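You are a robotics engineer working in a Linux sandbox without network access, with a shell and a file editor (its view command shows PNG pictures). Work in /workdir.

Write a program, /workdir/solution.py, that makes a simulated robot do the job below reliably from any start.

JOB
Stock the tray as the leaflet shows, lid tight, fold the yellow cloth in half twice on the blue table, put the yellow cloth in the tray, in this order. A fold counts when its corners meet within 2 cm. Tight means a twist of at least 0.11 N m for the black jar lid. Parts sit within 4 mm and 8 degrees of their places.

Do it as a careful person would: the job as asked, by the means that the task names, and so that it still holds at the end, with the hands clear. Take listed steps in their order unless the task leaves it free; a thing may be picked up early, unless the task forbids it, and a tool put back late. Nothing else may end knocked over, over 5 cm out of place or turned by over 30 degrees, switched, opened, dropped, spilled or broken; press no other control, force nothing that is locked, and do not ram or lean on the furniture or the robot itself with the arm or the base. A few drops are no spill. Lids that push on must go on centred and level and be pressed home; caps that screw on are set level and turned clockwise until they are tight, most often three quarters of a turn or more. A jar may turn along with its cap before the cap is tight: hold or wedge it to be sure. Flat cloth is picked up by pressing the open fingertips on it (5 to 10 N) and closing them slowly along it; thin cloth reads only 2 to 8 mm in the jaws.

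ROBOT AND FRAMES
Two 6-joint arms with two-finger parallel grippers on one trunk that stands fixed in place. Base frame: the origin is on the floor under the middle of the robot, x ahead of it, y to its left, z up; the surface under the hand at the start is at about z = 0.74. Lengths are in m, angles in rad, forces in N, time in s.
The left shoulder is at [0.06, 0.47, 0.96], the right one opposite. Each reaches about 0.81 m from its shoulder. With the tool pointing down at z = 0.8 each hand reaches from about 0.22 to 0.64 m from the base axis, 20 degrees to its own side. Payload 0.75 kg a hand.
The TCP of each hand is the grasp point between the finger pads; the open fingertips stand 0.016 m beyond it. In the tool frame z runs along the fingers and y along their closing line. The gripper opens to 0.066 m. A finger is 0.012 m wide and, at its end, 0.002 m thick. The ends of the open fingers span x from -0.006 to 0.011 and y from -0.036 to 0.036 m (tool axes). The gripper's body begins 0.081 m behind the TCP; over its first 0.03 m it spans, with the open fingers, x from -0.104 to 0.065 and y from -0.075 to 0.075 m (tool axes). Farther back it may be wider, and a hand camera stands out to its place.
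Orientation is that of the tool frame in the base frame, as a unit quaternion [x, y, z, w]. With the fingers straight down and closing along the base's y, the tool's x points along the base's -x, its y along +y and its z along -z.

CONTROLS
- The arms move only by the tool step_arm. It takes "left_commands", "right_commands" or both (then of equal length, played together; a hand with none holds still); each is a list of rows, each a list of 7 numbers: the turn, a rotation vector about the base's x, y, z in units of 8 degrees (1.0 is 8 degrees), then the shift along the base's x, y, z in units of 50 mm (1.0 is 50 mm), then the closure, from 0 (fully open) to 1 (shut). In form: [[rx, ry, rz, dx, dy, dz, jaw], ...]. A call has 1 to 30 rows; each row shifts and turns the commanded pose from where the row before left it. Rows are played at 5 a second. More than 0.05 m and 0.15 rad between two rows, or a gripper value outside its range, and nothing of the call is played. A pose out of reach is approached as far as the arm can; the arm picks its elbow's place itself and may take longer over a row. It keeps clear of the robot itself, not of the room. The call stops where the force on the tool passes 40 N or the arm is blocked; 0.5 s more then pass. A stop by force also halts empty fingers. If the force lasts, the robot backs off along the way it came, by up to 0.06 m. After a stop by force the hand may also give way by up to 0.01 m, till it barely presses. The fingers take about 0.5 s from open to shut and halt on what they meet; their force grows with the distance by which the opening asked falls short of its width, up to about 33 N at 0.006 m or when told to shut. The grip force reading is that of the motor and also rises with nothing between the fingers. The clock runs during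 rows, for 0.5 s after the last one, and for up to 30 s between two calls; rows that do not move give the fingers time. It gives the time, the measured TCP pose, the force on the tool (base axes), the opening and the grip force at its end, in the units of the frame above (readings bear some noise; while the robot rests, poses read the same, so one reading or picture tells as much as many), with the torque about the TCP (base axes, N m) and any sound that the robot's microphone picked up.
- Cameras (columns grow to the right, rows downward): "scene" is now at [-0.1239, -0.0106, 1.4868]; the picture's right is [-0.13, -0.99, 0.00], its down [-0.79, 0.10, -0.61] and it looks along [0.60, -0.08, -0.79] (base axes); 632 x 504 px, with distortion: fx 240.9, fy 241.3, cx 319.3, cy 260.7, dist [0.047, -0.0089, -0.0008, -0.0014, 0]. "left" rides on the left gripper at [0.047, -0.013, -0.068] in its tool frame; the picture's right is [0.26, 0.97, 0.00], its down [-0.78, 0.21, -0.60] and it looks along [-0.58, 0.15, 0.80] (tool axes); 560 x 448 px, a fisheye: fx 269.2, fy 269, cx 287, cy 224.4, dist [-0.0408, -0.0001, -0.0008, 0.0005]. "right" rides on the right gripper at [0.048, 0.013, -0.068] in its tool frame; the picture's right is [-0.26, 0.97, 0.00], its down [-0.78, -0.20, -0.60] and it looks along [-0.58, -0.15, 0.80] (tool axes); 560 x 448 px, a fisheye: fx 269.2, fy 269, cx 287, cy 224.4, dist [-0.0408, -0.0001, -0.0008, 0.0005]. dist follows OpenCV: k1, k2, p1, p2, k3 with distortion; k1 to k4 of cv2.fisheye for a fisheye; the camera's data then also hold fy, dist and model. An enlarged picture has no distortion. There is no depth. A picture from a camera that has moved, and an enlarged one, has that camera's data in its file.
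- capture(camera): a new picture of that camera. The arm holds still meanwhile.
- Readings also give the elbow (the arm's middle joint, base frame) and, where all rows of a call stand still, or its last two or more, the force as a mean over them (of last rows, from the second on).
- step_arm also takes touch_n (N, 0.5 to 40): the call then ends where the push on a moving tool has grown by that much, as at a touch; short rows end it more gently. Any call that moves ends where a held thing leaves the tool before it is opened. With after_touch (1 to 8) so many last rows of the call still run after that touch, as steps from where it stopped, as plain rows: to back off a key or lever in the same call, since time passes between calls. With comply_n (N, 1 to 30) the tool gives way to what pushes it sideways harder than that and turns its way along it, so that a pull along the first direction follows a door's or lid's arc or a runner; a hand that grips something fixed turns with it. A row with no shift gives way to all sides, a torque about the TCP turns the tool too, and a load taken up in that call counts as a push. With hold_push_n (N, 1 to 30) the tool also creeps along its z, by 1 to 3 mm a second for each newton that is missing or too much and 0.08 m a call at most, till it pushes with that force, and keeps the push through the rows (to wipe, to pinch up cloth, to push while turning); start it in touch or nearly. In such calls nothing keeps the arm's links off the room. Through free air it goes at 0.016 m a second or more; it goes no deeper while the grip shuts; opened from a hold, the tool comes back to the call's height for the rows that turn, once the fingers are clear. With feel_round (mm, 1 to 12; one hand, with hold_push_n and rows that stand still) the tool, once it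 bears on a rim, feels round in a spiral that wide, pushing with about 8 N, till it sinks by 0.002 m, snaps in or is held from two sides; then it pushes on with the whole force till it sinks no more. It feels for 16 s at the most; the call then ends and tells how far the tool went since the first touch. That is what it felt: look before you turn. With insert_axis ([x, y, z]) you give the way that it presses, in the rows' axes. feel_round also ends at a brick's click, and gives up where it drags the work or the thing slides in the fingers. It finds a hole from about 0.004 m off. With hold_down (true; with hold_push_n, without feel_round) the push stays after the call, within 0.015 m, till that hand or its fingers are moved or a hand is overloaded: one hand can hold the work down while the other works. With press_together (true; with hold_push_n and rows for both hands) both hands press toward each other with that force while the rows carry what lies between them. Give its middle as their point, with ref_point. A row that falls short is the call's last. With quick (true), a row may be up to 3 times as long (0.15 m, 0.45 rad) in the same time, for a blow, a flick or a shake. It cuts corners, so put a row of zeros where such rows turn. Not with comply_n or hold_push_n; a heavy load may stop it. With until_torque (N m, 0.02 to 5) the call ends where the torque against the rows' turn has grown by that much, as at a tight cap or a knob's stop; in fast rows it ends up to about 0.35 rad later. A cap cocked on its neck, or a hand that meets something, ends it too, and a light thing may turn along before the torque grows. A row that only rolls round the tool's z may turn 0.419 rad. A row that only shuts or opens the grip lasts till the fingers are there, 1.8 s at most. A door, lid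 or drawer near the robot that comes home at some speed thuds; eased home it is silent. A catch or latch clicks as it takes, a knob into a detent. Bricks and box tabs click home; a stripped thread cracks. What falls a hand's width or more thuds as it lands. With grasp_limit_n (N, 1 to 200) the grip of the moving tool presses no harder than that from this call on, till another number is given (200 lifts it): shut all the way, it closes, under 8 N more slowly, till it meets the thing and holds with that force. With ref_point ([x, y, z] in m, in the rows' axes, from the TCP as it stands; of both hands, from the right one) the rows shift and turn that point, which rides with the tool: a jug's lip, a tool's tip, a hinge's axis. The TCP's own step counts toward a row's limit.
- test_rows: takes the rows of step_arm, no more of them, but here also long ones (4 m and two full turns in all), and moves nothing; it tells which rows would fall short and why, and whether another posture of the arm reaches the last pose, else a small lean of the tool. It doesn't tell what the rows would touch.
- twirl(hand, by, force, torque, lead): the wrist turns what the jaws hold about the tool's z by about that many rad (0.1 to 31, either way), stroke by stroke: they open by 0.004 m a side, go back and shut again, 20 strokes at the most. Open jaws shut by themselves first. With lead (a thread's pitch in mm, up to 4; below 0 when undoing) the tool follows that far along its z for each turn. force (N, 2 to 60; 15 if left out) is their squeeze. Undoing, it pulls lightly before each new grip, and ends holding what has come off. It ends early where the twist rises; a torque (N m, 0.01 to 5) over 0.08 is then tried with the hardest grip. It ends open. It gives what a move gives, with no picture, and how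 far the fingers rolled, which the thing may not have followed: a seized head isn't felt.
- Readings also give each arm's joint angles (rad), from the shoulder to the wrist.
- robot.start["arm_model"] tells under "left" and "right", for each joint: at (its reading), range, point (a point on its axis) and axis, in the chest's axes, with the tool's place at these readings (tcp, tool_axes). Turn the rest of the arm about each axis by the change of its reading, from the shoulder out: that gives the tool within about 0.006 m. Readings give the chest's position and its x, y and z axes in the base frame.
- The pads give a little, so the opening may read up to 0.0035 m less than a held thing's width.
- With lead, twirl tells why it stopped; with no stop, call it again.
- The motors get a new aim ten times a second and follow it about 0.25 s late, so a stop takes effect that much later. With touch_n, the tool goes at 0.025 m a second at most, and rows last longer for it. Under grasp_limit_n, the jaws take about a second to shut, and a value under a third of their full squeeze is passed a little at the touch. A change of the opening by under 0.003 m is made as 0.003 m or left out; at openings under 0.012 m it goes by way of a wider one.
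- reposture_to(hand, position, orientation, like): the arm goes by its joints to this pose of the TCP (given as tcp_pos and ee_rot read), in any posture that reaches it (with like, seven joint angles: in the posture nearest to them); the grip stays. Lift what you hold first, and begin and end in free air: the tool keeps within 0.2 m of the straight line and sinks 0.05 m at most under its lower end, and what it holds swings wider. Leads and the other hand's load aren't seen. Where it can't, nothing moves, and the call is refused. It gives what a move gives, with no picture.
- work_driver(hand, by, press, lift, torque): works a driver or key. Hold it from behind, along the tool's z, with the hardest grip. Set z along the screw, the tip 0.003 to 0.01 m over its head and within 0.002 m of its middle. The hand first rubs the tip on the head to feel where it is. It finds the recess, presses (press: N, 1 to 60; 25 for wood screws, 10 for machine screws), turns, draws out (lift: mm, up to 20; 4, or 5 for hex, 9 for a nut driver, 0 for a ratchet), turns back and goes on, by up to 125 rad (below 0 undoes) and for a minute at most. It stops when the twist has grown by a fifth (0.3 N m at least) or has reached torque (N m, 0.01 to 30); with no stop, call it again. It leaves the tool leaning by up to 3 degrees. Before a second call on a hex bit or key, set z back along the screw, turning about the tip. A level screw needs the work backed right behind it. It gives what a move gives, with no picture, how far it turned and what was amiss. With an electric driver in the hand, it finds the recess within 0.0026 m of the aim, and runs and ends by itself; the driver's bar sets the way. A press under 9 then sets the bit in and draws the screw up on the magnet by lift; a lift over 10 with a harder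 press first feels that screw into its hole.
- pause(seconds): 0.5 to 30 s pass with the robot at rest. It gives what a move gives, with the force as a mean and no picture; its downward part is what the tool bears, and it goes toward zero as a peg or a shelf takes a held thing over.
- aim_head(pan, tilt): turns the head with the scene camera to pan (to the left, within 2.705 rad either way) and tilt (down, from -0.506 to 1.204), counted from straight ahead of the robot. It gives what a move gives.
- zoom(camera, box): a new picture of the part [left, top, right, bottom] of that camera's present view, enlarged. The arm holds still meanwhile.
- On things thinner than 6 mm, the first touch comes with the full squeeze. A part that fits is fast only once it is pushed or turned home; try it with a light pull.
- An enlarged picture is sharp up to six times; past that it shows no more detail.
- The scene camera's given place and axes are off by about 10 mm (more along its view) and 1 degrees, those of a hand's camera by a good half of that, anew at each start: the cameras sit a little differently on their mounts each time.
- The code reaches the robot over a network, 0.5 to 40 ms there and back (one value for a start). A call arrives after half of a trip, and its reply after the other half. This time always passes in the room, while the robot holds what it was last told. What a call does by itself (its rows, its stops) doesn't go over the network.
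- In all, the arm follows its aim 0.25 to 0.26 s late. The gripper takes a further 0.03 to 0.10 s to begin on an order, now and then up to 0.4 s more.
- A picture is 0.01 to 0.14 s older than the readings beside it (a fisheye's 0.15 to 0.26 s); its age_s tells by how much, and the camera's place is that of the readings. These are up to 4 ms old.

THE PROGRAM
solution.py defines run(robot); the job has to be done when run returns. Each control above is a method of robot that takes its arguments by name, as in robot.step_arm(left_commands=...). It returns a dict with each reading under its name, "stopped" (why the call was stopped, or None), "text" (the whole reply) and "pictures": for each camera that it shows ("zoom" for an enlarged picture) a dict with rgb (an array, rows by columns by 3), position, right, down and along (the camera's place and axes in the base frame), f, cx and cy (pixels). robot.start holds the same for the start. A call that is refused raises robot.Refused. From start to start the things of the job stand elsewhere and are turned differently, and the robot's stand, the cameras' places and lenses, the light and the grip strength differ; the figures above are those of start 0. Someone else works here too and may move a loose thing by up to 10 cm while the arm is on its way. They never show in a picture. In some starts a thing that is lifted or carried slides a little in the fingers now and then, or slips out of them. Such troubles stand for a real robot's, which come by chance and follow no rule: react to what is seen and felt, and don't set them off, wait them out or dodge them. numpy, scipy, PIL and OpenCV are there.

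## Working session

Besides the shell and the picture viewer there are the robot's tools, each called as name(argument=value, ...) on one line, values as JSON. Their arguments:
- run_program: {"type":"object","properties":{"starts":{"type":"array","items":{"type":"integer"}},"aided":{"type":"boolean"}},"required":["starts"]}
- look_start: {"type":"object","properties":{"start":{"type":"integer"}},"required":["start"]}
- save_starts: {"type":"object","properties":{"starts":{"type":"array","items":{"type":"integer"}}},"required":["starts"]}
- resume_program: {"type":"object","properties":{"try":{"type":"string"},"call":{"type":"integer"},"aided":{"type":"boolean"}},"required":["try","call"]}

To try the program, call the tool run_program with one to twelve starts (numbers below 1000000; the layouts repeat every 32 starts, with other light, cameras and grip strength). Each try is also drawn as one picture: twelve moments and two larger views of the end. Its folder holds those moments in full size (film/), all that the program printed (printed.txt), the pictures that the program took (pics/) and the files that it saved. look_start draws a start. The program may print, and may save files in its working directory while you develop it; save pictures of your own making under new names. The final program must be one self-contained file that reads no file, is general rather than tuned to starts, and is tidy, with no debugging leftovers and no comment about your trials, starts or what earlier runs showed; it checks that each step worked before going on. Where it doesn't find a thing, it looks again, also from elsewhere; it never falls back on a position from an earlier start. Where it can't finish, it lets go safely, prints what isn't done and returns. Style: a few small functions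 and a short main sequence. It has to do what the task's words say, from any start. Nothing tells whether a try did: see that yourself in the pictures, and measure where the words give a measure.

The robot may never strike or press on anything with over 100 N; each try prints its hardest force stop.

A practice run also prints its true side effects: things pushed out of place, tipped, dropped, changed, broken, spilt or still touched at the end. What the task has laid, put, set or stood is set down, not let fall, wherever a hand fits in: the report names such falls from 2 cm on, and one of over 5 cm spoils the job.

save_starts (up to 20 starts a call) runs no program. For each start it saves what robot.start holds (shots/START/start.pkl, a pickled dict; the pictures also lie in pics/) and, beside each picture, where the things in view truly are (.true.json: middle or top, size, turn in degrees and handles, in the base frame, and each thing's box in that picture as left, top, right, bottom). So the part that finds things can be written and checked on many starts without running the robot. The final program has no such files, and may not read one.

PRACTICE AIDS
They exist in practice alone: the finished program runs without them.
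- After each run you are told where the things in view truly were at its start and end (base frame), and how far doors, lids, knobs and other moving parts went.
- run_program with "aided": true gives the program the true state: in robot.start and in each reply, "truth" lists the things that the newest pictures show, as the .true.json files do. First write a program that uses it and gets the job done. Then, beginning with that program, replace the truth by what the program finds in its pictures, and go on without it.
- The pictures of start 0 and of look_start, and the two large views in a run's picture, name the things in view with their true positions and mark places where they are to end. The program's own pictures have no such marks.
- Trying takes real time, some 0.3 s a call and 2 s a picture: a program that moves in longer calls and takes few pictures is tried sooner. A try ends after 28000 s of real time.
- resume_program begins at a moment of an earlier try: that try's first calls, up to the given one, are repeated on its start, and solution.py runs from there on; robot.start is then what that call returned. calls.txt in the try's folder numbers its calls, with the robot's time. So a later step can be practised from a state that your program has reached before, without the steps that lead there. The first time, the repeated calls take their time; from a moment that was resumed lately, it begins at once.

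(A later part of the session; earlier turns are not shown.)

```bash
cd /workdir && wc -l src/*.py dev/harness.py exp/*.py && cat src/85_handling.py
```

```text
   93 src/10_geometry.py
  138 src/20_view.py
  243 src/30_arm.py
   80 src/40_tray.py
  147 src/50_parts.py
  202 src/60_bench.py
  214 src/70_stock.py
   98 src/80_cloth.py
  290 src/85_handling.py
  101 dev/harness.py
   18 exp/cal.py
   26 exp/cloth1.py
   12 exp/cloth2.py
   31 exp/crease.py
   16 exp/fold1.py
   58 exp/fold2.py
   25 exp/stock.py
    7 exp/survey.py
 1799 total
# ---------------------------------------------------------------- handling the cloth

TIPS = np.array([0.002, 0, 0.016])  # the fingertips in tool axes
BITES = {1: 0.02, 2: 0.027, 4: 0.04}  # by layers: how far onto the cloth the inner finger is set
SPRINGS = {1: 0.008, 2: 0.012, 4: 0.02}  # how far the pinched rim springs out again when let go


def fingertips(arm):
    return apply(arm.pose, TIPS)


def level(point, height=0.0):
    return np.r_[point[:2], TABLE + height]


def holding(*arms):
    return all(arm.closure == 1 and arm.width > 0.0005 for arm in arms)


def heading_of(arm, turn=0.0):
    """The hand's heading after turning it by some degrees, as far as its wrist can roll all over the table."""
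    ahead = bearing(arm.pose[:3, 3] - arm.shoulder)
    heading = ahead + wrapped(bearing(np.cross(arm.pose[:3, 1], UP)) - ahead) + turn
    return np.clip(heading, -130 - 35 * arm.sign, 130 - 35 * arm.sign)


def reaching(arm, grip):
    """Tool pose for this pose of the fingertips, tilted outward as far as the reach needs."""
    axis = unit(np.cross(grip[:3, 3] - arm.shoulder, UP))
    poses = [nudged(grip, np.r_[0, 0, 0, np.radians(tilt) * axis]) @ frame(-TIPS) for tilt in range(0, 75, 3)]
    return next((pose for pose in poses if arm.stretch(pose) < REACH - 0.018), poses[-1])


def carry(grips, way, speed=0.2):
    """Take the cloth through the poses of the way, in which `grips` gives each hand's fingertips."""
    together({arm: [reaching(arm, pose @ grip) for pose in way] for arm, grip in grips.items()}, speed)
    if not holding(*grips) or any(length(fingertips(arm) - (way[-1] @ grip)[:3, 3]) > 0.025 for arm, grip in grips.items()):
        raise Trouble("the cloth could not be carried")


def draw_along(arm, points, turn=0.0, speed=0.2):
    carry({arm: tool((0, 0, 0), heading_of(arm, turn))}, [frame(point) for point in points], speed)


def pinching(arm, spot, layers, heading, lean, things):
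    """Cost and tool pose of closing the fingers over the rim, the outer one on the table."""
    span, rise = BITES[layers] + 0.008, THICK * (layers - 1)
    centre = frame(level(spot.at + (0.008 - span / 2) * spot.out, rise / 2), rise / span * np.cross(UP, spot.out))
    pose = centre @ tool((0, 0, 0), heading, lean) @ frame(-TIPS)
    roll = abs(wrapped(heading - bearing(spot.at - arm.shoulder))) / 90
    return effort(arm, pose, span, things) + abs(lean) / 12 + roll ** 2, pose


def best_pinching(bench, arm, spot, layers=1):
    things, best = bench.obstacles(), (np.inf, None)
    for lean in (0, 10, 20, -10, -20, 28, 36):
        for heading in bearing(spot.out) + np.array([90, -90]) if abs(lean) / 12 < best[0] else ():
            best = min(best, pinching(arm, spot, layers, heading, lean, things), key=lambda b: b[0])
    return best


def pinch(bench, arm, spot, layers=1, pose=None):
    """Pinch the cloth up at a spot, where the hand's camera finds that; gives whether the fingers hold it."""
    pose = best_pinching(bench, arm, spot, layers)[1] if pose is None else pose
    if pose is None:
        return False
    arm.closure = 1 - (BITES[layers] + 0.008) / OPEN
    bench.travel(arm, arm.within_reach(pose @ frame((0, 0, -0.09))))
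    shift, miss = Outline(bench, arm.look(), spot.at, 0.1, THICK * layers).shift_of(spot)
    trace("spot", arm.side, spot.at, np.round(shift * 1000), round(miss * 1000, 1))  #DEV
    pose = shifted(pose, shift)
    arm.move(raised(pose, 0.03))
    arm.lower(raised(pose, 0.005))
    arm.press(7)
    inward = -spot.out * arm.width / 2
    closures, arm.closure = np.linspace(arm.closure, 1, 6)[1:], 1.0
    arm.press(7, [arm.nudge(inward / 5)[:6] + [float(closure)] for closure in closures] + arm.rest(3))
    arm.move(raised(arm.pose, 0.02), speed=0.1)
    arm.look()  #DEV
    trace("pinch", arm.side, spot.at, round(bearing(spot.out)), np.round(pose[:3, 2], 2), "width", arm.width, "tips", fingertips(arm), "truth", cloth_truth(arm))  #DEV
    return holding(arm)


def release(*arms):
    for arm in arms:
        arm.closure = 1 - 0.03 / OPEN
    together({arm: [arm.pose] * 4 + [arm.within_reach(arm.pose @ frame((0, 0, -up))) for up in (0.04, 0.1)] for arm in arms}, 0.12)


def put_down(bench):
    """Whatever the hands still hold of the cloth, lay it on the free table."""
    for arm in bench.arms[::-1]:
        if holding(arm) and not (arm is bench.right and holding(bench.left)):
            way = [level(fingertips(arm), 0.4), bench.spot(0.12, 0.15, 0.4), bench.spot(0.25, 0.22 + 0.1 * arm.sign, 0.04)]
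            together({arm: [reaching(arm, tool(point, heading_of(arm))) for point in way]})
        release(arm)
        bench.park(arm)


def aside(bench, y, least):
    """How far from the tray to work so as to be at this y between the arms, but at least so far."""
    return max(y - bench.spot(0, 0)[1], least)


def lay_out(bench, span, margin, drop, leans=(0, 0)):
    """Let the cloth hang from both hands by this drop, and draw its lower part over the near edge onto the table.

    The hands are `span` apart, the right one `margin` from the tray. Gives their grips, in the table's axes."""
    left, right = map(fingertips, bench.arms)
    yaw = bearing(bench.desk[:3, 0])
    turn = wrapped(yaw + 90 - bearing(left - right))
    grips = {arm: tool((0, arm.sign * span / 2, 0), heading_of(arm, turn) - yaw, lean) for arm, lean in zip(bench.arms, leans)}
    start, y = level((left + right) / 2, 0.14), margin + span / 2
    lift = bench.spot(0.07, y, drop + 0.05) - start
    hang = [frame(start + part * lift, np.radians(yaw - turn + part * turn) * UP) for part in np.linspace(0, 1, 5)]
    way = [frame(bench.spot(x, y, z), np.radians(yaw) * UP) for x, z in (
        (-0.03, drop + 0.03), (-0.03, drop - 0.05), (0.1, drop - 0.09), (drop - 0.025, 0.11))]
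    trace("apart", length(left - right), span, round(turn))  #DEV
    carry(grips, hang + way[:1])
    snap(bench, "lay")  #DEV
    carry(grips, way[1:], 0.12)
    snap(bench, "lay")  #DEV
    return grips


def set_down(bench):
    """Draw the cloth out to its end, lower it as far as there is room for the hands, and open the right one."""
    things, paths = bench.obstacles(), {}
    for arm in bench.arms:
        poses = [reaching(arm, tool(level(fingertips(arm) + (0.12 - z) * 0.7 * bench.desk[:3, 0], z), heading_of(arm)))
                 for z in np.arange(0.02, 0.1, 0.01)]
        paths[arm] = [next((pose for pose in poses if clearance(pose, 0.04, things) > 0.008), arm.pose)]
    together(paths, 0.12)
    release(bench.right)


# ---------------------------------------------------------------- spreading the cloth

def cheapest(bench, arm, spots):
    """Cost and spot of the one among these that the hand gets at best."""
    return min(((best_pinching(bench, arm, spot)[0] / 4, spot) for spot in spots), key=lambda c: c[0])


def shake_out(bench, anchor):
    """Lift the cloth by a tip with the left hand, let it hang, and draw it out on the table, keeping hold.

    What lies farthest from where it was held before (the anchor) is likely to be a corner. Gives the tip's doubt."""
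    arm, way, outline = bench.left, unit(bench.spot(0.3, 0.4) - bench.spot(0, 0)), see_cloth(bench)
    tips, choices = list(outline.tips()), []
    fars = [0.2 if anchor is None else length(tip.at - anchor) for tip in tips]
    for tip, far in zip(tips, fars):
        cost, spot = cheapest(bench, arm, outline.spots(tip))
        doubt = min(tip.doubt, 1) if far > max(0.25, max(fars) - 0.02) else tip.doubt + 1
        choices.append((cost + doubt + 5 * (far < 0.12), doubt, spot))
    for _, doubt, spot in sorted(choices, key=lambda c: c[0])[:4]:
        if pinch(bench, arm, spot):
            start = bench.spot(0.03, aside(bench, -0.135, 0.02))
            draw_along(arm, [level((spot.at + outline.centre) / 2, 0.25)])
            path = [(0.12, 0.48), (0, 0.48), (0.03, 0.44), (0.13, 0.39), (0.29, 0.23), (0.445, 0.04), (0.465, 0.02)]
            turn = wrapped(2 * (bearing(way) - bearing(spot.out))) / 2
            draw_along(arm, [level(start + far * way, z) for far, z in path], turn, 0.17)
            return doubt
    raise Trouble("the cloth could not be picked up")


def best_chord(bench, outline, anchor):
    """The two spots by which the cloth is likeliest to hang open; the left one is None to keep the anchor.

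    Gives them with the doubts that they are corners, or None if there is no such pair within reach."""
    tips, weight, best = list(outline.tips()), np.clip(3 * (1 - outline.share), 0.3, 1.5), (11, None)
    lefts = [(cheapest(bench, bench.left, outline.spots(tip)), tip) for tip in tips]
    lefts = [((cost + 1.5, spot), tip) for (cost, spot), tip in lefts] + [((0, None), anchor)] * (anchor is not None)
    for tip in tips:
        cost, spot = cheapest(bench, bench.right, outline.spots(tip))
        for (other_cost, other_spot), other in lefts:
            chord = other.at - tip.at
            far, doubts = length(chord), min(tip.doubt, 3) + min(other.doubt, 3)
            if far > 0.35 and other is anchor and outline.share < 0.7:  # opposite corners would fold it in two
                side_cost, side_spot = cheapest(bench, bench.right, outline.beside(tip, 0.09))
                best = min(best, (side_cost + doubts + 2, (None, side_spot, other.doubt, 3)), key=lambda b: b[0])
            if 0.18 < far < 0.35 and chord @ bench.desk[:3, 1] > -0.05:
                total = cost + other_cost + weight * doubts + abs(far - 0.305) / 0.04 + outline.bulge(tip.at, other.at) / 0.01
                best = min(best, (total, (other_spot, spot, other.doubt, tip.doubt)), key=lambda b: b[0])
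    trace("chord", round(best[0], 1), best[1] and [None if s is None else s.at for s in best[1][:2]], best[1] and best[1][2:])  #DEV
    return best[1]


def free_edge(bench, outline):
    """The spots at the two ends of the cloth's near edge, if that lies flat, whole and within reach."""
    end = outline.end(-bench.desk[:3, 0], 0.06)
    spots = [outline.spot(apply(end.pose, (0, arm.sign * (INSET - end.width / 2), 0)), end.pose[:3, 0]) for arm in bench.arms]
    trace("step", round(outline.share, 2), "end", round(end.width, 3), round(end.flaw, 3), round(bearing(end.pose[:3, 0])))  #DEV
    whole = outline.share > 0.6 and abs(end.width - SIDE) < 0.02 and end.flaw < 0.02
    return spots if whole and all(best_pinching(bench, *pair)[0] < np.inf for pair in zip(bench.arms, spots)) else None


def spread(bench):
    """Open the cloth out until one of its edges lies free towards the robot; gives the spots at its two ends."""
    left, right, doubt, lays = *bench.arms, 3, 0
    for _ in range(16):
        bench.park(*[arm for arm in bench.arms if not holding(arm)])
        outline, anchor = see_cloth(bench), Tip(level(fingertips(left)), None, doubt) if holding(left) else None
        snap(bench, "spread", outline)  #DEV
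        spots = free_edge(bench, outline)
        chord = best_chord(bench, outline, anchor) if not spots and lays < 4 else None
        if anchor and (not chord or chord[0] is not None):
            release(left)
        if spots:
            return spots
        if not chord:
            bench.park()
            doubt, lays = shake_out(bench, anchor and anchor.at), 0
            continue
        lays, doubt = lays + 1, chord[2] + 0.5
        if (chord[0] is None or pinch(bench, left, chord[0])) and pinch(bench, right, chord[1]):
            span = min(length(fingertips(left) - fingertips(right)), 0.34)
            margin, drop = (0.05, 0.29) if chord[3] < 2 or outline.share > 0.7 else (0.1, 0.26)
            lay_out(bench, span, aside(bench, -0.11, margin), drop)
            set_down(bench)
    raise Trouble("the cloth could not be spread out")


# ---------------------------------------------------------------- folding the cloth

def fold_back(bench, grips, layers):
    """Bring the held end onto the free one and let go there, if that lies flat and square; gives whether it did."""
    end = see_cloth(bench, layers).end(-bench.desk[:3, 0])
    held = (fingertips(bench.left) + fingertips(bench.right)) / 2
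    behind = -apply(inv(end.pose), held)[0]
    trace("trailing", layers, round(end.width, 3), round(end.flaw, 3), round(bearing(end.pose[:3, 0])), round(behind, 3))  #DEV
    if abs(end.width - SIDE / layers) > 0.02 or end.flaw > 0.022 or behind < 0.18:
        return False
    goal = end.pose @ frame((-SPRINGS[layers], 0, 0), np.pi * UP)
    way = [frame(level(held + part * (goal[:3, 3] - held), z), turn_of(goal))
           for part, z in ((0.35, 0.115), (0.78, 0.065), (1, 0.004 + 0.004 * layers))]
    carry(grips, way, 0.1)
    snap(bench, "held")  #DEV
    release(*grips)
    return True


def first_fold(bench):
    for _ in range(4):
        spots = spread(bench)
        if all(pinch(bench, arm, spot) for arm, spot in zip(bench.arms, spots)):
            span = min(length(fingertips(bench.left) - fingertips(bench.right)) + 0.004, SIDE - 2 * INSET)
            grips = lay_out(bench, span, aside(bench, -0.05, 0.045), SIDE - BITES[1])
            if fold_back(bench, grips, 1):
                return
            set_down(bench)
    raise Trouble("the cloth could not be folded")


def second_fold(bench):
    bench.park()
    outline = see_cloth(bench, 2)
    snap(bench, "fold1", outline)  #DEV
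    end, things = outline.end(-bench.desk[:3, 1]), bench.obstacles()
    trace("end", round(end.width, 3), round(end.flaw, 3), round(bearing(end.pose[:3, 0])), round(outline.share, 3))  #DEV
    out, span = end.pose[:3, 0], end.width - 2 * VARIANT["inset"]
    spots = [outline.spot(apply(end.pose, (0, -arm.sign * span / 2, 0)), out) for arm in bench.arms]
    # side by side, the near hand has to lean away from the far one
    ways = {leans: [pinching(arm, spot, 2, bearing(out) + 90, lean, things) for arm, spot, lean in zip(bench.arms, spots, leans)]
            for leans in ((lean + 29, lean) for lean in range(-11, 11, 4))}
    leans = min(ways, key=lambda leans: sum(cost for cost, _ in ways[leans]))
    trace("leans", leans, [[round(c, 1) for c, _ in w] for w in ways.values()])  #DEV
    for arm, spot, (cost, pose) in list(zip(bench.arms, spots, ways[leans]))[::-1]:
        if cost == np.inf or not pinch(bench, arm, spot, 2, pose):
            raise Trouble("no hold")
    grips = lay_out(bench, span, aside(bench, -0.11, 0.05), SIDE - BITES[2], leans)
    if not fold_back(bench, grips, 2):
        raise Trouble("second fold rejected")


def stow(bench):
    arm = bench.right
    bench.park()
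    outline = see_cloth(bench, 4)
    snap(bench, "fold2", outline)  #DEV
    end = outline.end(-bench.desk[:3, 1])
    trace("end", round(end.width, 3), round(end.flaw, 3), round(bearing(end.pose[:3, 0])), round(outline.share, 3))  #DEV
    if not pinch(bench, arm, outline.spot(apply(end.pose, (0, 0.006, 0)), end.pose[:3, 0]), 4):
        raise Trouble("no hold")
    well, height = bench.tray.pose @ frame((*Tray.WELL, 0)), VARIANT["height"]
    start = apply(inv(well), fingertips(arm))
    way = [(start[0], start[1] - 0.005, height), (start[0] / 4, 0.05, height), (0, 0, height), (0, -0.045, 0.022)]
    draw_along(arm, apply(well, way[:2]), 0, 0.08)
    snap(bench, "hang")  #DEV
    draw_along(arm, apply(well, way[2:]), wrapped(bearing(-well[:3, 1]) - bearing(end.pose[:3, 0])), 0.08)
    release(arm)
```

```bash
cd /workdir && cat src/80_cloth.py && cat exp/cloth2.py
```

```text
# ---------------------------------------------------------------- seeing the cloth

SIDE, THICK = 0.32, 0.002  # of the square cloth
INSET = 0.011  # how far from a corner its edge is pinched

Spot = namedtuple("Spot", "at out rim")  # a place on the rim, the way out of the cloth, and the rim round it
Tip = namedtuple("Tip", "at sides doubt")  # the doubt is under 1.5 for a true corner lying flat
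End = namedtuple("End", "pose width flaw")  # x points out of the middle of a square end; how far it is from square


class Outline:
    """The cloth's outline on the table in one picture."""

    def __init__(self, bench, view, centre=(0.53, 0.1), radius=0.46, height=THICK):
        grid = plane_grid(np.subtract(centre[:2], radius), np.add(centre[:2], radius), 0.001, TABLE + height)
        pixels = view.project(grid)
        rgb = sample(view.smooth, pixels)
        yellow = (rgb[..., 0] + rgb[..., 1] - 2 * rgb[..., 2]) / (rgb.sum(-1) + 15) > 0.17
        shown = view.contains(pixels) & bench.on_table(grid, 0.002) & ~bench.tray.covers(grid - (0.012, 0, 0), 0.014)
        yellow = cv2.morphologyEx(np.uint8(yellow & shown & (rgb.sum(-1) > 75)), cv2.MORPH_OPEN, np.ones((2, 2)), anchor=(0, 0))
        rims = cv2.findContours(largest(yellow > 0), cv2.RETR_EXTERNAL, cv2.CHAIN_APPROX_NONE)[0]
        if not rims or len(rims[0]) < 100:
            raise Trouble("the cloth was not found")
        j, i = rims[0][:, 0].T
        self.share, self.centre = cv2.contourArea(rims[0]) / 1e6 / SIDE ** 2, grid[i, j].mean(0)
        free = cv2.erode(np.uint8(shown), np.ones((5, 5)), borderValue=0)[i, j] & ~view.hidden(grid[i, j])
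        along = np.cumsum(np.r_[0, length(np.diff(cv2.blur(grid[i, j], (1, 5)), axis=0))])
        even = np.searchsorted(along, np.arange(0, along[-1], 0.001))
        self.points, self.free, self.view = grid[i, j][even], free[even] > 0, view

    def tips(self):
        """The outline's pointed places."""
        points = self.points
        before, after = np.roll(points, 12, 0) - points, np.roll(points, -12, 0) - points
        sharp = (unit(before) * unit(after)).sum(1)
        peaks = sharp == np.max([np.roll(sharp, k) for k in range(-10, 11)], 0)
        for k in np.flatnonzero(peaks & (sharp > -0.7) & (np.cross(before, after)[:, 2] < 0)):
            arms = [(k + way * np.arange(4, 24)) % len(points) for way in (1, -1)]
            if self.free[np.concatenate(arms)].all():
                middles = np.array([points[arm].mean(0) for arm in arms])
                sides = unit([np.linspace(-1, 1, len(arm)) @ (points[arm] - points[k]) for arm in arms])
                bent = max(np.cross(points[arm] - middle, side)[:, 2].std() for arm, middle, side in zip(arms, middles, sides))
                meet = middles[0] + sides[0] * np.linalg.lstsq(sides.T * [1, -1], middles[1] - middles[0], rcond=None)[0][0]
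                blunt, angle = length(points - meet).min(), np.degrees(np.arccos(np.clip(sides[0] @ sides[1], -1, 1)))
                at = meet if blunt < 0.003 else points[k]
                doubt = max(blunt + 2 * bent - 0.003, 0) / 0.002 + abs(angle - 90) / 10 + self.creases(at, sides)
                yield Tip(at, sides, doubt)

    def creases(self, at, sides):
        """How strongly shadows of folds or other layers show just inside a tip."""
        patch = at + plane_grid((0.004, 0.004), (0.036, 0.036), 0.001, 0)[..., :2] @ sides
        shade = np.log(blur(sample(self.view.rgb, self.view.project(patch))[..., :2].sum(-1), 1.5) + 1)
        return np.clip((np.percentile(np.hypot(*np.gradient(shade)), 95) - 0.01) / 0.015, 0, 2.5)

    def spot(self, at, out):
        return Spot(at, out, self.points[length(self.points - at) < 0.045][::3])

    def spots(self, tip):
        """The two places beside a tip where the fingers can close along one of its sides."""
        wide = max(abs(np.cross(*tip.sides)[2]), 0.6)
        return [self.spot(tip.at + INSET / wide * edge, -side) for edge, side in (tip.sides, tip.sides[::-1])]

    def beside(self, tip, far):
        """The two places on the rim this far from a tip."""
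        k = length(self.points - tip.at).argmin()
        runs = [self.points[(k + round(way * far * 1000) + np.array([-15, 0, 15])) % len(self.points)] for way in (1, -1)]
        return [self.spot(at, unit(np.cross(after - before, UP))) for before, at, after in runs]

    def bulge(self, start, end):
        """How far the rim keeps from the straight line between two of its places."""
        return cKDTree(self.points).query(np.linspace(start, end, 12)[2:-2])[0].max()

    def shift_of(self, spot):
        """How far the rim round a spot has to be shifted to lie on this outline, and how well it then does."""
        shifts = plane_grid((-0.03, -0.03), (0.03, 0.03), 0.001, 0).reshape(-1, 3)
        misses = np.minimum(cKDTree(self.points).query(spot.rim + shifts[:, None])[0], 0.006).mean(1)
        best = (misses + 0.04 * length(shifts)).argmin()
        return shifts[best], misses[best]

    def end(self, out, depth=0.1):
        """The best fit of a square end that faces about this way."""
        fits = []
        for turn in np.radians(bearing(out) + np.arange(-40, 40.1, 0.5)):
            x, y, _ = apply(frame(turn=-turn * UP), self.points).T
            x, y = x[x > x.max() - depth], y[x > x.max() - depth]
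            front, left, right = (np.median(v[v > v.max() - 0.015]) for v in (x, y, -y))
            misses = np.abs([x - front, y - left, y + right]).min(0)
            pose = frame(turn=turn * UP) @ frame((front, (left - right) / 2, self.centre[2]))
            fits.append((np.minimum(misses, 0.008).mean(), pose, left + right))
        _, pose, width = min(fits, key=lambda fit: fit[0])
        edge = apply(pose, np.linspace(-0.5, 0.5, 30)[:, None] * (0, width, 0))
        return End(pose, width, cKDTree(self.points).query(edge)[0].max())


def see_cloth(bench, layers=1):
    return Outline(bench, bench.look(bench.spot(0.2, 0.3), 0.33), height=THICK * layers)


VARIANT={}
def run(robot):
    robot=Rec(robot); b=Bench(robot)
    b.park(); b.find_tray(); b.calibrate(); b.map_table(); clear_table(b); b.park()
    checkpoint(b,'clear')
    k=int(round(robot.start['left_tcp_pos'][0]*1e4))
    BITES[2],SPRINGS[2]=[(0.024,0.011),(0.03,0.014)][k%2]; VARIANT['inset']=0.013; VARIANT['height']=[0.06,0.08][k//2%2]; BITES[4]=[0.036,0.046][k//4%2]
    trace('variant',VARIANT,BITES)
    try:
        first_fold(b); checkpoint(b,'fold1'); second_fold(b); checkpoint(b,'fold2'); stow(b); b.park(); snap(b,'end')
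    except Trouble as e:
        print(e); trace('trouble',e); snap(b,'held')
```

```bash
cd /workdir && cat src/30_arm.py && cat src/10_geometry.py
```

```text
# ---------------------------------------------------------------- arms

OPEN = 0.066
WRIST, REACH = (0, 0, -0.2), 0.594  # the wrist in tool axes, and how far from the shoulder it may go
PINCH = np.array([0.002, 0, 0.01])  # where in tool axes the fingers take hold
BODY = np.array([(-0.12, 0, -0.081), (0.068, 0, -0.058), (0, 0.078, -0.08), (0, -0.078, -0.08)])  # its corners
JOINTS = [0, 1, 3, 4, 5, 6]
SLACK = np.array([1.5, 13, 5, 2, 2.5, 1.5]) * 1e-3  # how far friction lets each joint trail its aim (rad)
# spread of an arm's errors: joint zeros, place and turn of its base, place and turn of its camera
ARM_SPREAD = np.r_[0.03, 0.02, 0.02, 0.08, 0.04, 0.05, [0.004] * 3, [0.01] * 3, [0.006] * 3, [0.008] * 3]


def hand_distance(points, width):
    """Rough distance of points (tool axes) from a gripper that is open by `width`."""
    x, y, z = np.moveaxis(points, -1, 0)
    y, back = np.abs(y), 0.016 - z
    out = y - width / 2

    def box(x0, x1, half, z0, z1):
        return np.max([x0 - x, x - x1, y - half, z0 - z, z - z1], 0)

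    fingers = np.max([-back, back - 0.1, -out, 0.9 * (out - np.minimum(0.003 + 0.48 * back, 0.04)),
                      -x - 0.006 - 0.2 * back, 0.9 * (x - np.minimum(0.007 + 0.45 * back, 0.035))], 0)
    return np.min([fingers, box(-0.035, 0.04, 0.078, -0.25, -0.08), box(0.035, 0.068, 0.028, -0.1, -0.058),
                   box(-0.12, 0, 0.026, -0.15, -0.081)], 0)


class Arm:
    """One arm: its calibrated kinematics and its moves. All poses are true poses, not readings."""

    def __init__(self, robot, side):
        self.robot, self.side = robot, side
        model = robot.start["arm_model"][side]
        chest = np.array(robot.start["chest position"])
        self.zero = np.array(model["at"])[JOINTS]
        self.pivots = np.array(model["point"])[JOINTS] + chest
        self.axes = unit(np.array(model["axis"])[JOINTS])
        self.home = frame(model["tcp"] + chest, Rotation.from_matrix(np.array(model["tool_axes"]).T).as_rotvec())
        self.shoulder = self.pivots[1]
        self.sign = np.sign(self.shoulder[1])
        self.limits = np.array(model["range"])[JOINTS] + [0.04, -0.04]
        self.limits[2, 0] = 0.6  # never quite stretched out
        self.error = np.zeros(len(ARM_SPREAD))
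        self.camera = inv(self.read_pose(robot.start)) @ stated_pose(robot.start["pictures"][side])
        self.reply, self.closure, self.drive = robot.start, 0.0, np.zeros(6)

    def read_pose(self, reply):
        return frame(reply[self.side + "_tcp_pos"], Rotation.from_quat(reply[self.side + "_ee_rot"]).as_rotvec())

    def chain(self, q):
        """Nominal tool pose and Jacobian at the joint angles q."""
        pose, pivots, axes = np.eye(4), [], []
        for pivot, axis, angle in zip(self.pivots, self.axes, q - self.zero):
            pivots.append(apply(pose, pivot))
            axes.append(pose[:3, :3] @ axis)
            link = frame(turn=axis * angle)
            link[:3, 3] = pivot - link[:3, :3] @ pivot
            pose = pose @ link
        pose = pose @ self.home
        return pose, np.vstack([np.cross(axes, pose[:3, 3] - np.array(pivots)).T, np.transpose(axes)])

    def base(self, error):
        return frame(self.shoulder + error[6:9], error[9:12]) @ frame(-self.shoulder)

    def correction(self, q, error):
        """What turns a pose read at the joint angles q into the true one."""
        return self.base(error) @ self.chain(q + error[:6])[0] @ inv(self.chain(q)[0])

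    def camera_correction(self, q, error):
        read = self.chain(q)[0]
        mount = nudged(self.camera, error[12:]) @ inv(self.camera)
        return self.correction(q, error) @ read @ mount @ inv(read)

    @property
    def q(self):
        return np.array(self.reply[self.side + "_joint angles"])[JOINTS]

    @property
    def pose(self):
        return self.correction(self.q, self.error) @ self.read_pose(self.reply)

    @property
    def width(self):
        return self.reply[self.side + "_grip_width"]

    @property
    def force(self):
        return np.array(self.reply[self.side + "_ft_force"])

    def pose_at(self, q):
        return self.base(self.error) @ self.chain(q + self.error[:6])[0]

    def joints_for(self, pose, q=None):
        """Joint readings at which the tool has this pose, searched from q, and whether it gets there."""
        pose = inv(self.base(self.error)) @ pose
        if q is None:
            wrist, sense = apply(pose, WRIST) - self.shoulder, self.axes[0, 2]
            elbow = 0.2 + 2 * np.arccos(min(length(wrist) / 0.606, 0.99))
            shoulder = 1.47 - elbow / 2 - np.arcsin(wrist[2] / length(wrist))
            q = np.array([np.radians(bearing(wrist)) * sense, shoulder, elbow, 0, 0, 0])
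            q[3:] = Rotation.from_rotvec(turn_of(inv(self.chain(q)[0]) @ pose)).as_euler("ZYZ") * [sense, 1, sense]
        else:
            q = q + self.error[:6]
        for _ in range(20):
            now, jacobian = self.chain(q)
            miss = gap(now, pose)
            if length(miss) < 1e-5:
                break
            step = np.linalg.solve(jacobian.T @ jacobian + 1e-5 * np.eye(6), jacobian.T @ miss)
            q = q + step * min(1, 0.4 / np.abs(step).max())
        return q - self.error[:6], length(miss) < 1e-3

    def stretch(self, pose):
        return length(apply(pose, WRIST) - self.shoulder)

    def strain(self, pose):
        """How awkward this pose is for the arm: 0 at ease, infinite out of reach."""
        if not 0.22 < self.stretch(pose) < REACH:
            return np.inf
        q, found = self.joints_for(pose)
        if not found or q[4] < 0.25 or np.any(q < self.limits[:, 0]) or np.any(q > self.limits[:, 1]):
            return np.inf
        return max(self.stretch(pose) - 0.55, 0) * 25 + max(0.6 - q[4], 0) * 3 + (q[3] / 2) ** 2 + (q[5] / 2.5) ** 2

    def within_reach(self, pose):
        out = apply(pose, WRIST) - self.shoulder
        level = length(out[:2])
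        return shifted(pose, -np.r_[out[:2], 0] / level * max(level - np.sqrt((REACH - 0.002) ** 2 - out[2] ** 2), 0))

    def swing(self, start, end):
        """Poses on the way from start to end when the joints turn evenly."""
        a, b = self.joints_for(start, self.q)[0], self.joints_for(end)[0]
        way = gap(start, end)
        count = int(max(length(way[:3]) / 0.04, np.abs(b - a).max() / 0.13, length(way[3:]) / 0.13)) + 1
        return [self.pose_at(a + (b - a) * k / count) for k in range(count + 1)]

    def call(self, control, **arguments):
        self.reply = getattr(self.robot, control)(**arguments)
        return self.reply

    def aim(self, q):
        """The commanded pose that holds the joints at q against sag and friction."""
        sag = np.array([0, -0.012 - 0.016 * np.sin(q[1] + 0.2), -0.01, 0, 0.002, 0])
        return self.chain(q + sag + SLACK * self.drive)[0]

    def rows(self, poses, counts):
        """Rows that take the tool through these poses, with so many rows for each."""
        true, q, rows = self.pose, self.joints_for(self.pose, self.q)[0], []
        aim = self.aim(q)
        for pose, count in zip(poses, counts):
            for k in range(1, count + 1):
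                before, q = q, self.joints_for(nudged(true, gap(true, pose) * k / count), q)[0]
                self.drive = np.where(np.abs(q - before) > 0.001, np.sign(q - before), self.drive)
                step, aim = gap(aim, self.aim(q)), self.aim(q)
                parts = int(max(length(step[:3]) / 0.049, length(step[3:]) / 0.145)) + 1
                rows += [np.r_[step[3:] / np.radians(8), step[:3] / 0.05] / parts] * parts
            true = pose
        return [[*map(float, row), self.closure] for row in rows]

    def counts(self, poses, speed):
        """How many rows each leg through the poses takes at this speed."""
        ways = [gap(start, end) for start, end in zip([self.pose, *poses], poses)]
        return [int(max(length(way[:3]) * 5, length(way[3:]) * 1.6) / speed) + 1 for way in ways]

    def play(self, rows, **options):
        for i in range(0, len(rows), 30):
            if self.call("step_arm", **{self.side + "_commands": rows[i:i + 30]}, **options)["stopped"]:
                break
        return self.reply["stopped"]

    def rest(self, count=1):
        return [[0.0] * 6 + [self.closure]] * count

    def move(self, *poses, speed=0.2, **options):
        """Go through the poses in straight lines; gives why the move was stopped, if it was."""
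        stopped = self.play(self.rows(poses, self.counts(poses, speed)), **options)
        trace("move", self.side, np.round(poses[-1][:3, 3], 4), np.round(gap(poses[-1], self.pose) * ([1e3] * 3 + [57] * 3), 1), self.force, self.width, stopped or "")  #DEV
        return stopped

    def lower(self, pose):
        """Go down to the pose in shrinking steps that correct sideways; gives whether nothing halted the hand."""
        stalls = 0
        while (height := self.pose[2, 3] - pose[2, 3]) > 0.0012 and stalls < 3:
            down = min(height, max(height / 2, 0.004), 0.015)
            stopped = self.move(raised(pose, height - down), speed=0.08)
            stalls = 3 if stopped else (stalls + 1) * (self.pose[2, 3] - pose[2, 3] > height - 0.3 * down)
        return height < 0.004

    def way(self, direction):
        """A true direction in the axes of the rows."""
        q = self.joints_for(shifted(self.pose, 0.005 * direction), self.q)[0]
        return unit(gap(self.chain(self.joints_for(self.pose, self.q)[0])[0], self.chain(q)[0])[:3])

    def nudge(self, shift):
        """One plain row for a small true shift."""
        return [0.0, 0.0, 0.0, *map(float, self.way(unit(shift)) * length(shift) / 0.05), self.closure]

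    def press(self, force, rows=None, **options):
        """Bear down with this force, at rest or through the rows."""
        stopped = self.play(rows or self.rest(5), hold_push_n=force, insert_axis=self.way(-UP).tolist(), **options)
        trace("press", self.side, np.round(self.pose[:3, 3], 4), self.force, self.reply[self.side + "_ft_torque"], self.width, (stopped or "")[:70])  #DEV
        self.drive[1] = 1
        return stopped

    def ease(self):
        """Take the push away again, without lifting."""
        for _ in range(4):
            if self.force[2] > 5:
                self.play([self.nudge(UP * min(self.force[2] - 2, 15) / 1000)])

    def grip(self, width, wait=4, **options):
        self.closure = float(np.clip(1 - width / OPEN, 0, 1))
        self.play(self.rest(wait), **options)
        return self.width

    def look(self, box=None):
        self.play(self.rest())
        q = self.q
        if box is None:
            picture = self.robot.capture(camera=self.side)["pictures"][self.side]
        else:
            picture = self.robot.zoom(camera=self.side, box=box)["pictures"]["zoom"]
        view = View(picture, self.camera_correction(q, self.error), self.pose, self.width)
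        view.q = q
        return view


def together(paths, speed=0.2):
    """Take both hands through their poses at once; `paths` gives equally many for each arm."""
    counts = np.max([arm.counts(poses, speed) for arm, poses in paths.items()], 0)
    rows = {arm: arm.rows(poses, counts) for arm, poses in paths.items()}
    most = max(map(len, rows.values()))
    for i in range(0, most, 30):
        reply = next(iter(paths)).robot.step_arm(**{
            arm.side + "_commands": (rows[arm] + arm.rest(most))[i:min(i + 30, most)] for arm in paths})
        for arm in paths:
            arm.reply = reply
        if reply["stopped"]:
            break
    for arm, poses in paths.items(): trace("move2", arm.side, np.round(poses[-1][:3, 3], 4), np.round(gap(poses[-1], arm.pose) * ([1e3] * 3 + [57] * 3), 1), arm.force, arm.width, reply["stopped"] or "")  #DEV
    return reply["stopped"]


from collections import namedtuple

import cv2
import numpy as np
from scipy.spatial import ConvexHull, cKDTree
from scipy.spatial.transform import Rotation

TABLE = 0.74  # height of the table top; the arms are calibrated against it
UP = np.array([0.0, 0.0, 1.0])


class Trouble(Exception):
    """A step could not be done."""


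# ---------------------------------------------------------------- geometry

def unit(v):
    v = np.asarray(v, float)
    return v / (np.linalg.norm(v, axis=-1, keepdims=True) + 1e-12)


def length(v):
    return np.linalg.norm(v, axis=-1)


def frame(at=(0, 0, 0), turn=(0, 0, 0)):
    """4 x 4 pose from a place and a rotation vector."""
    pose = np.eye(4)
    pose[:3, :3] = cv2.Rodrigues(np.array(turn, float))[0]
    pose[:3, 3] = at
    return pose


def turn_of(pose):
    return Rotation.from_matrix(pose[:3, :3]).as_rotvec()


def apply(pose, points):
    return np.asarray(points, float) @ pose[:3, :3].T + pose[:3, 3]


def inv(pose):
    return np.linalg.inv(pose)


def shifted(pose, by):
    return frame(by) @ pose


def raised(pose, by):
    return shifted(pose, by * UP)


def nudged(pose, x):
    """The pose shifted by x[:3] and turned about its own origin by x[3:], in base axes."""
    return frame(pose[:3, 3] + x[:3], x[3:]) @ frame(-pose[:3, 3]) @ pose


def gap(start, end):
    """The nudge that takes start to end."""
    return np.r_[end[:3, 3] - start[:3, 3], turn_of(end @ inv(start))]


def tool(at, heading=0.0, lean=0.0):
    """Tool pose whose fingers point down, leaning by `lean` towards `heading` (degrees)."""
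    return frame(at, np.radians(heading) * UP) @ frame(turn=(0, np.radians(180 - lean), 0))


def bearing(v):
    return np.degrees(np.arctan2(v[1], v[0]))


def towards(degrees):
    return np.array([np.cos(np.radians(degrees)), np.sin(np.radians(degrees)), 0.0])


def wrapped(degrees):
    return (degrees + 180) % 360 - 180


def solve(residual, x, spread, rounds=3, tolerance=np.inf):
    """Robust Gauss-Newton with a zero-mean prior; gives the solution and its information."""
    x, spread = np.array(x, float), np.asarray(spread, float)
    for _ in range(rounds):
        r = residual(x)
        slope = np.stack([(residual(x + d) - r) / 1e-4 for d in np.diag(spread * 1e-4)], 1)
        weighted = slope.T / (1 + (r / tolerance) ** 2)
        information = weighted @ slope + np.eye(len(x))
        x -= spread * np.linalg.solve(information, weighted @ r + x / spread)
    return x, information / np.outer(spread, spread)
```

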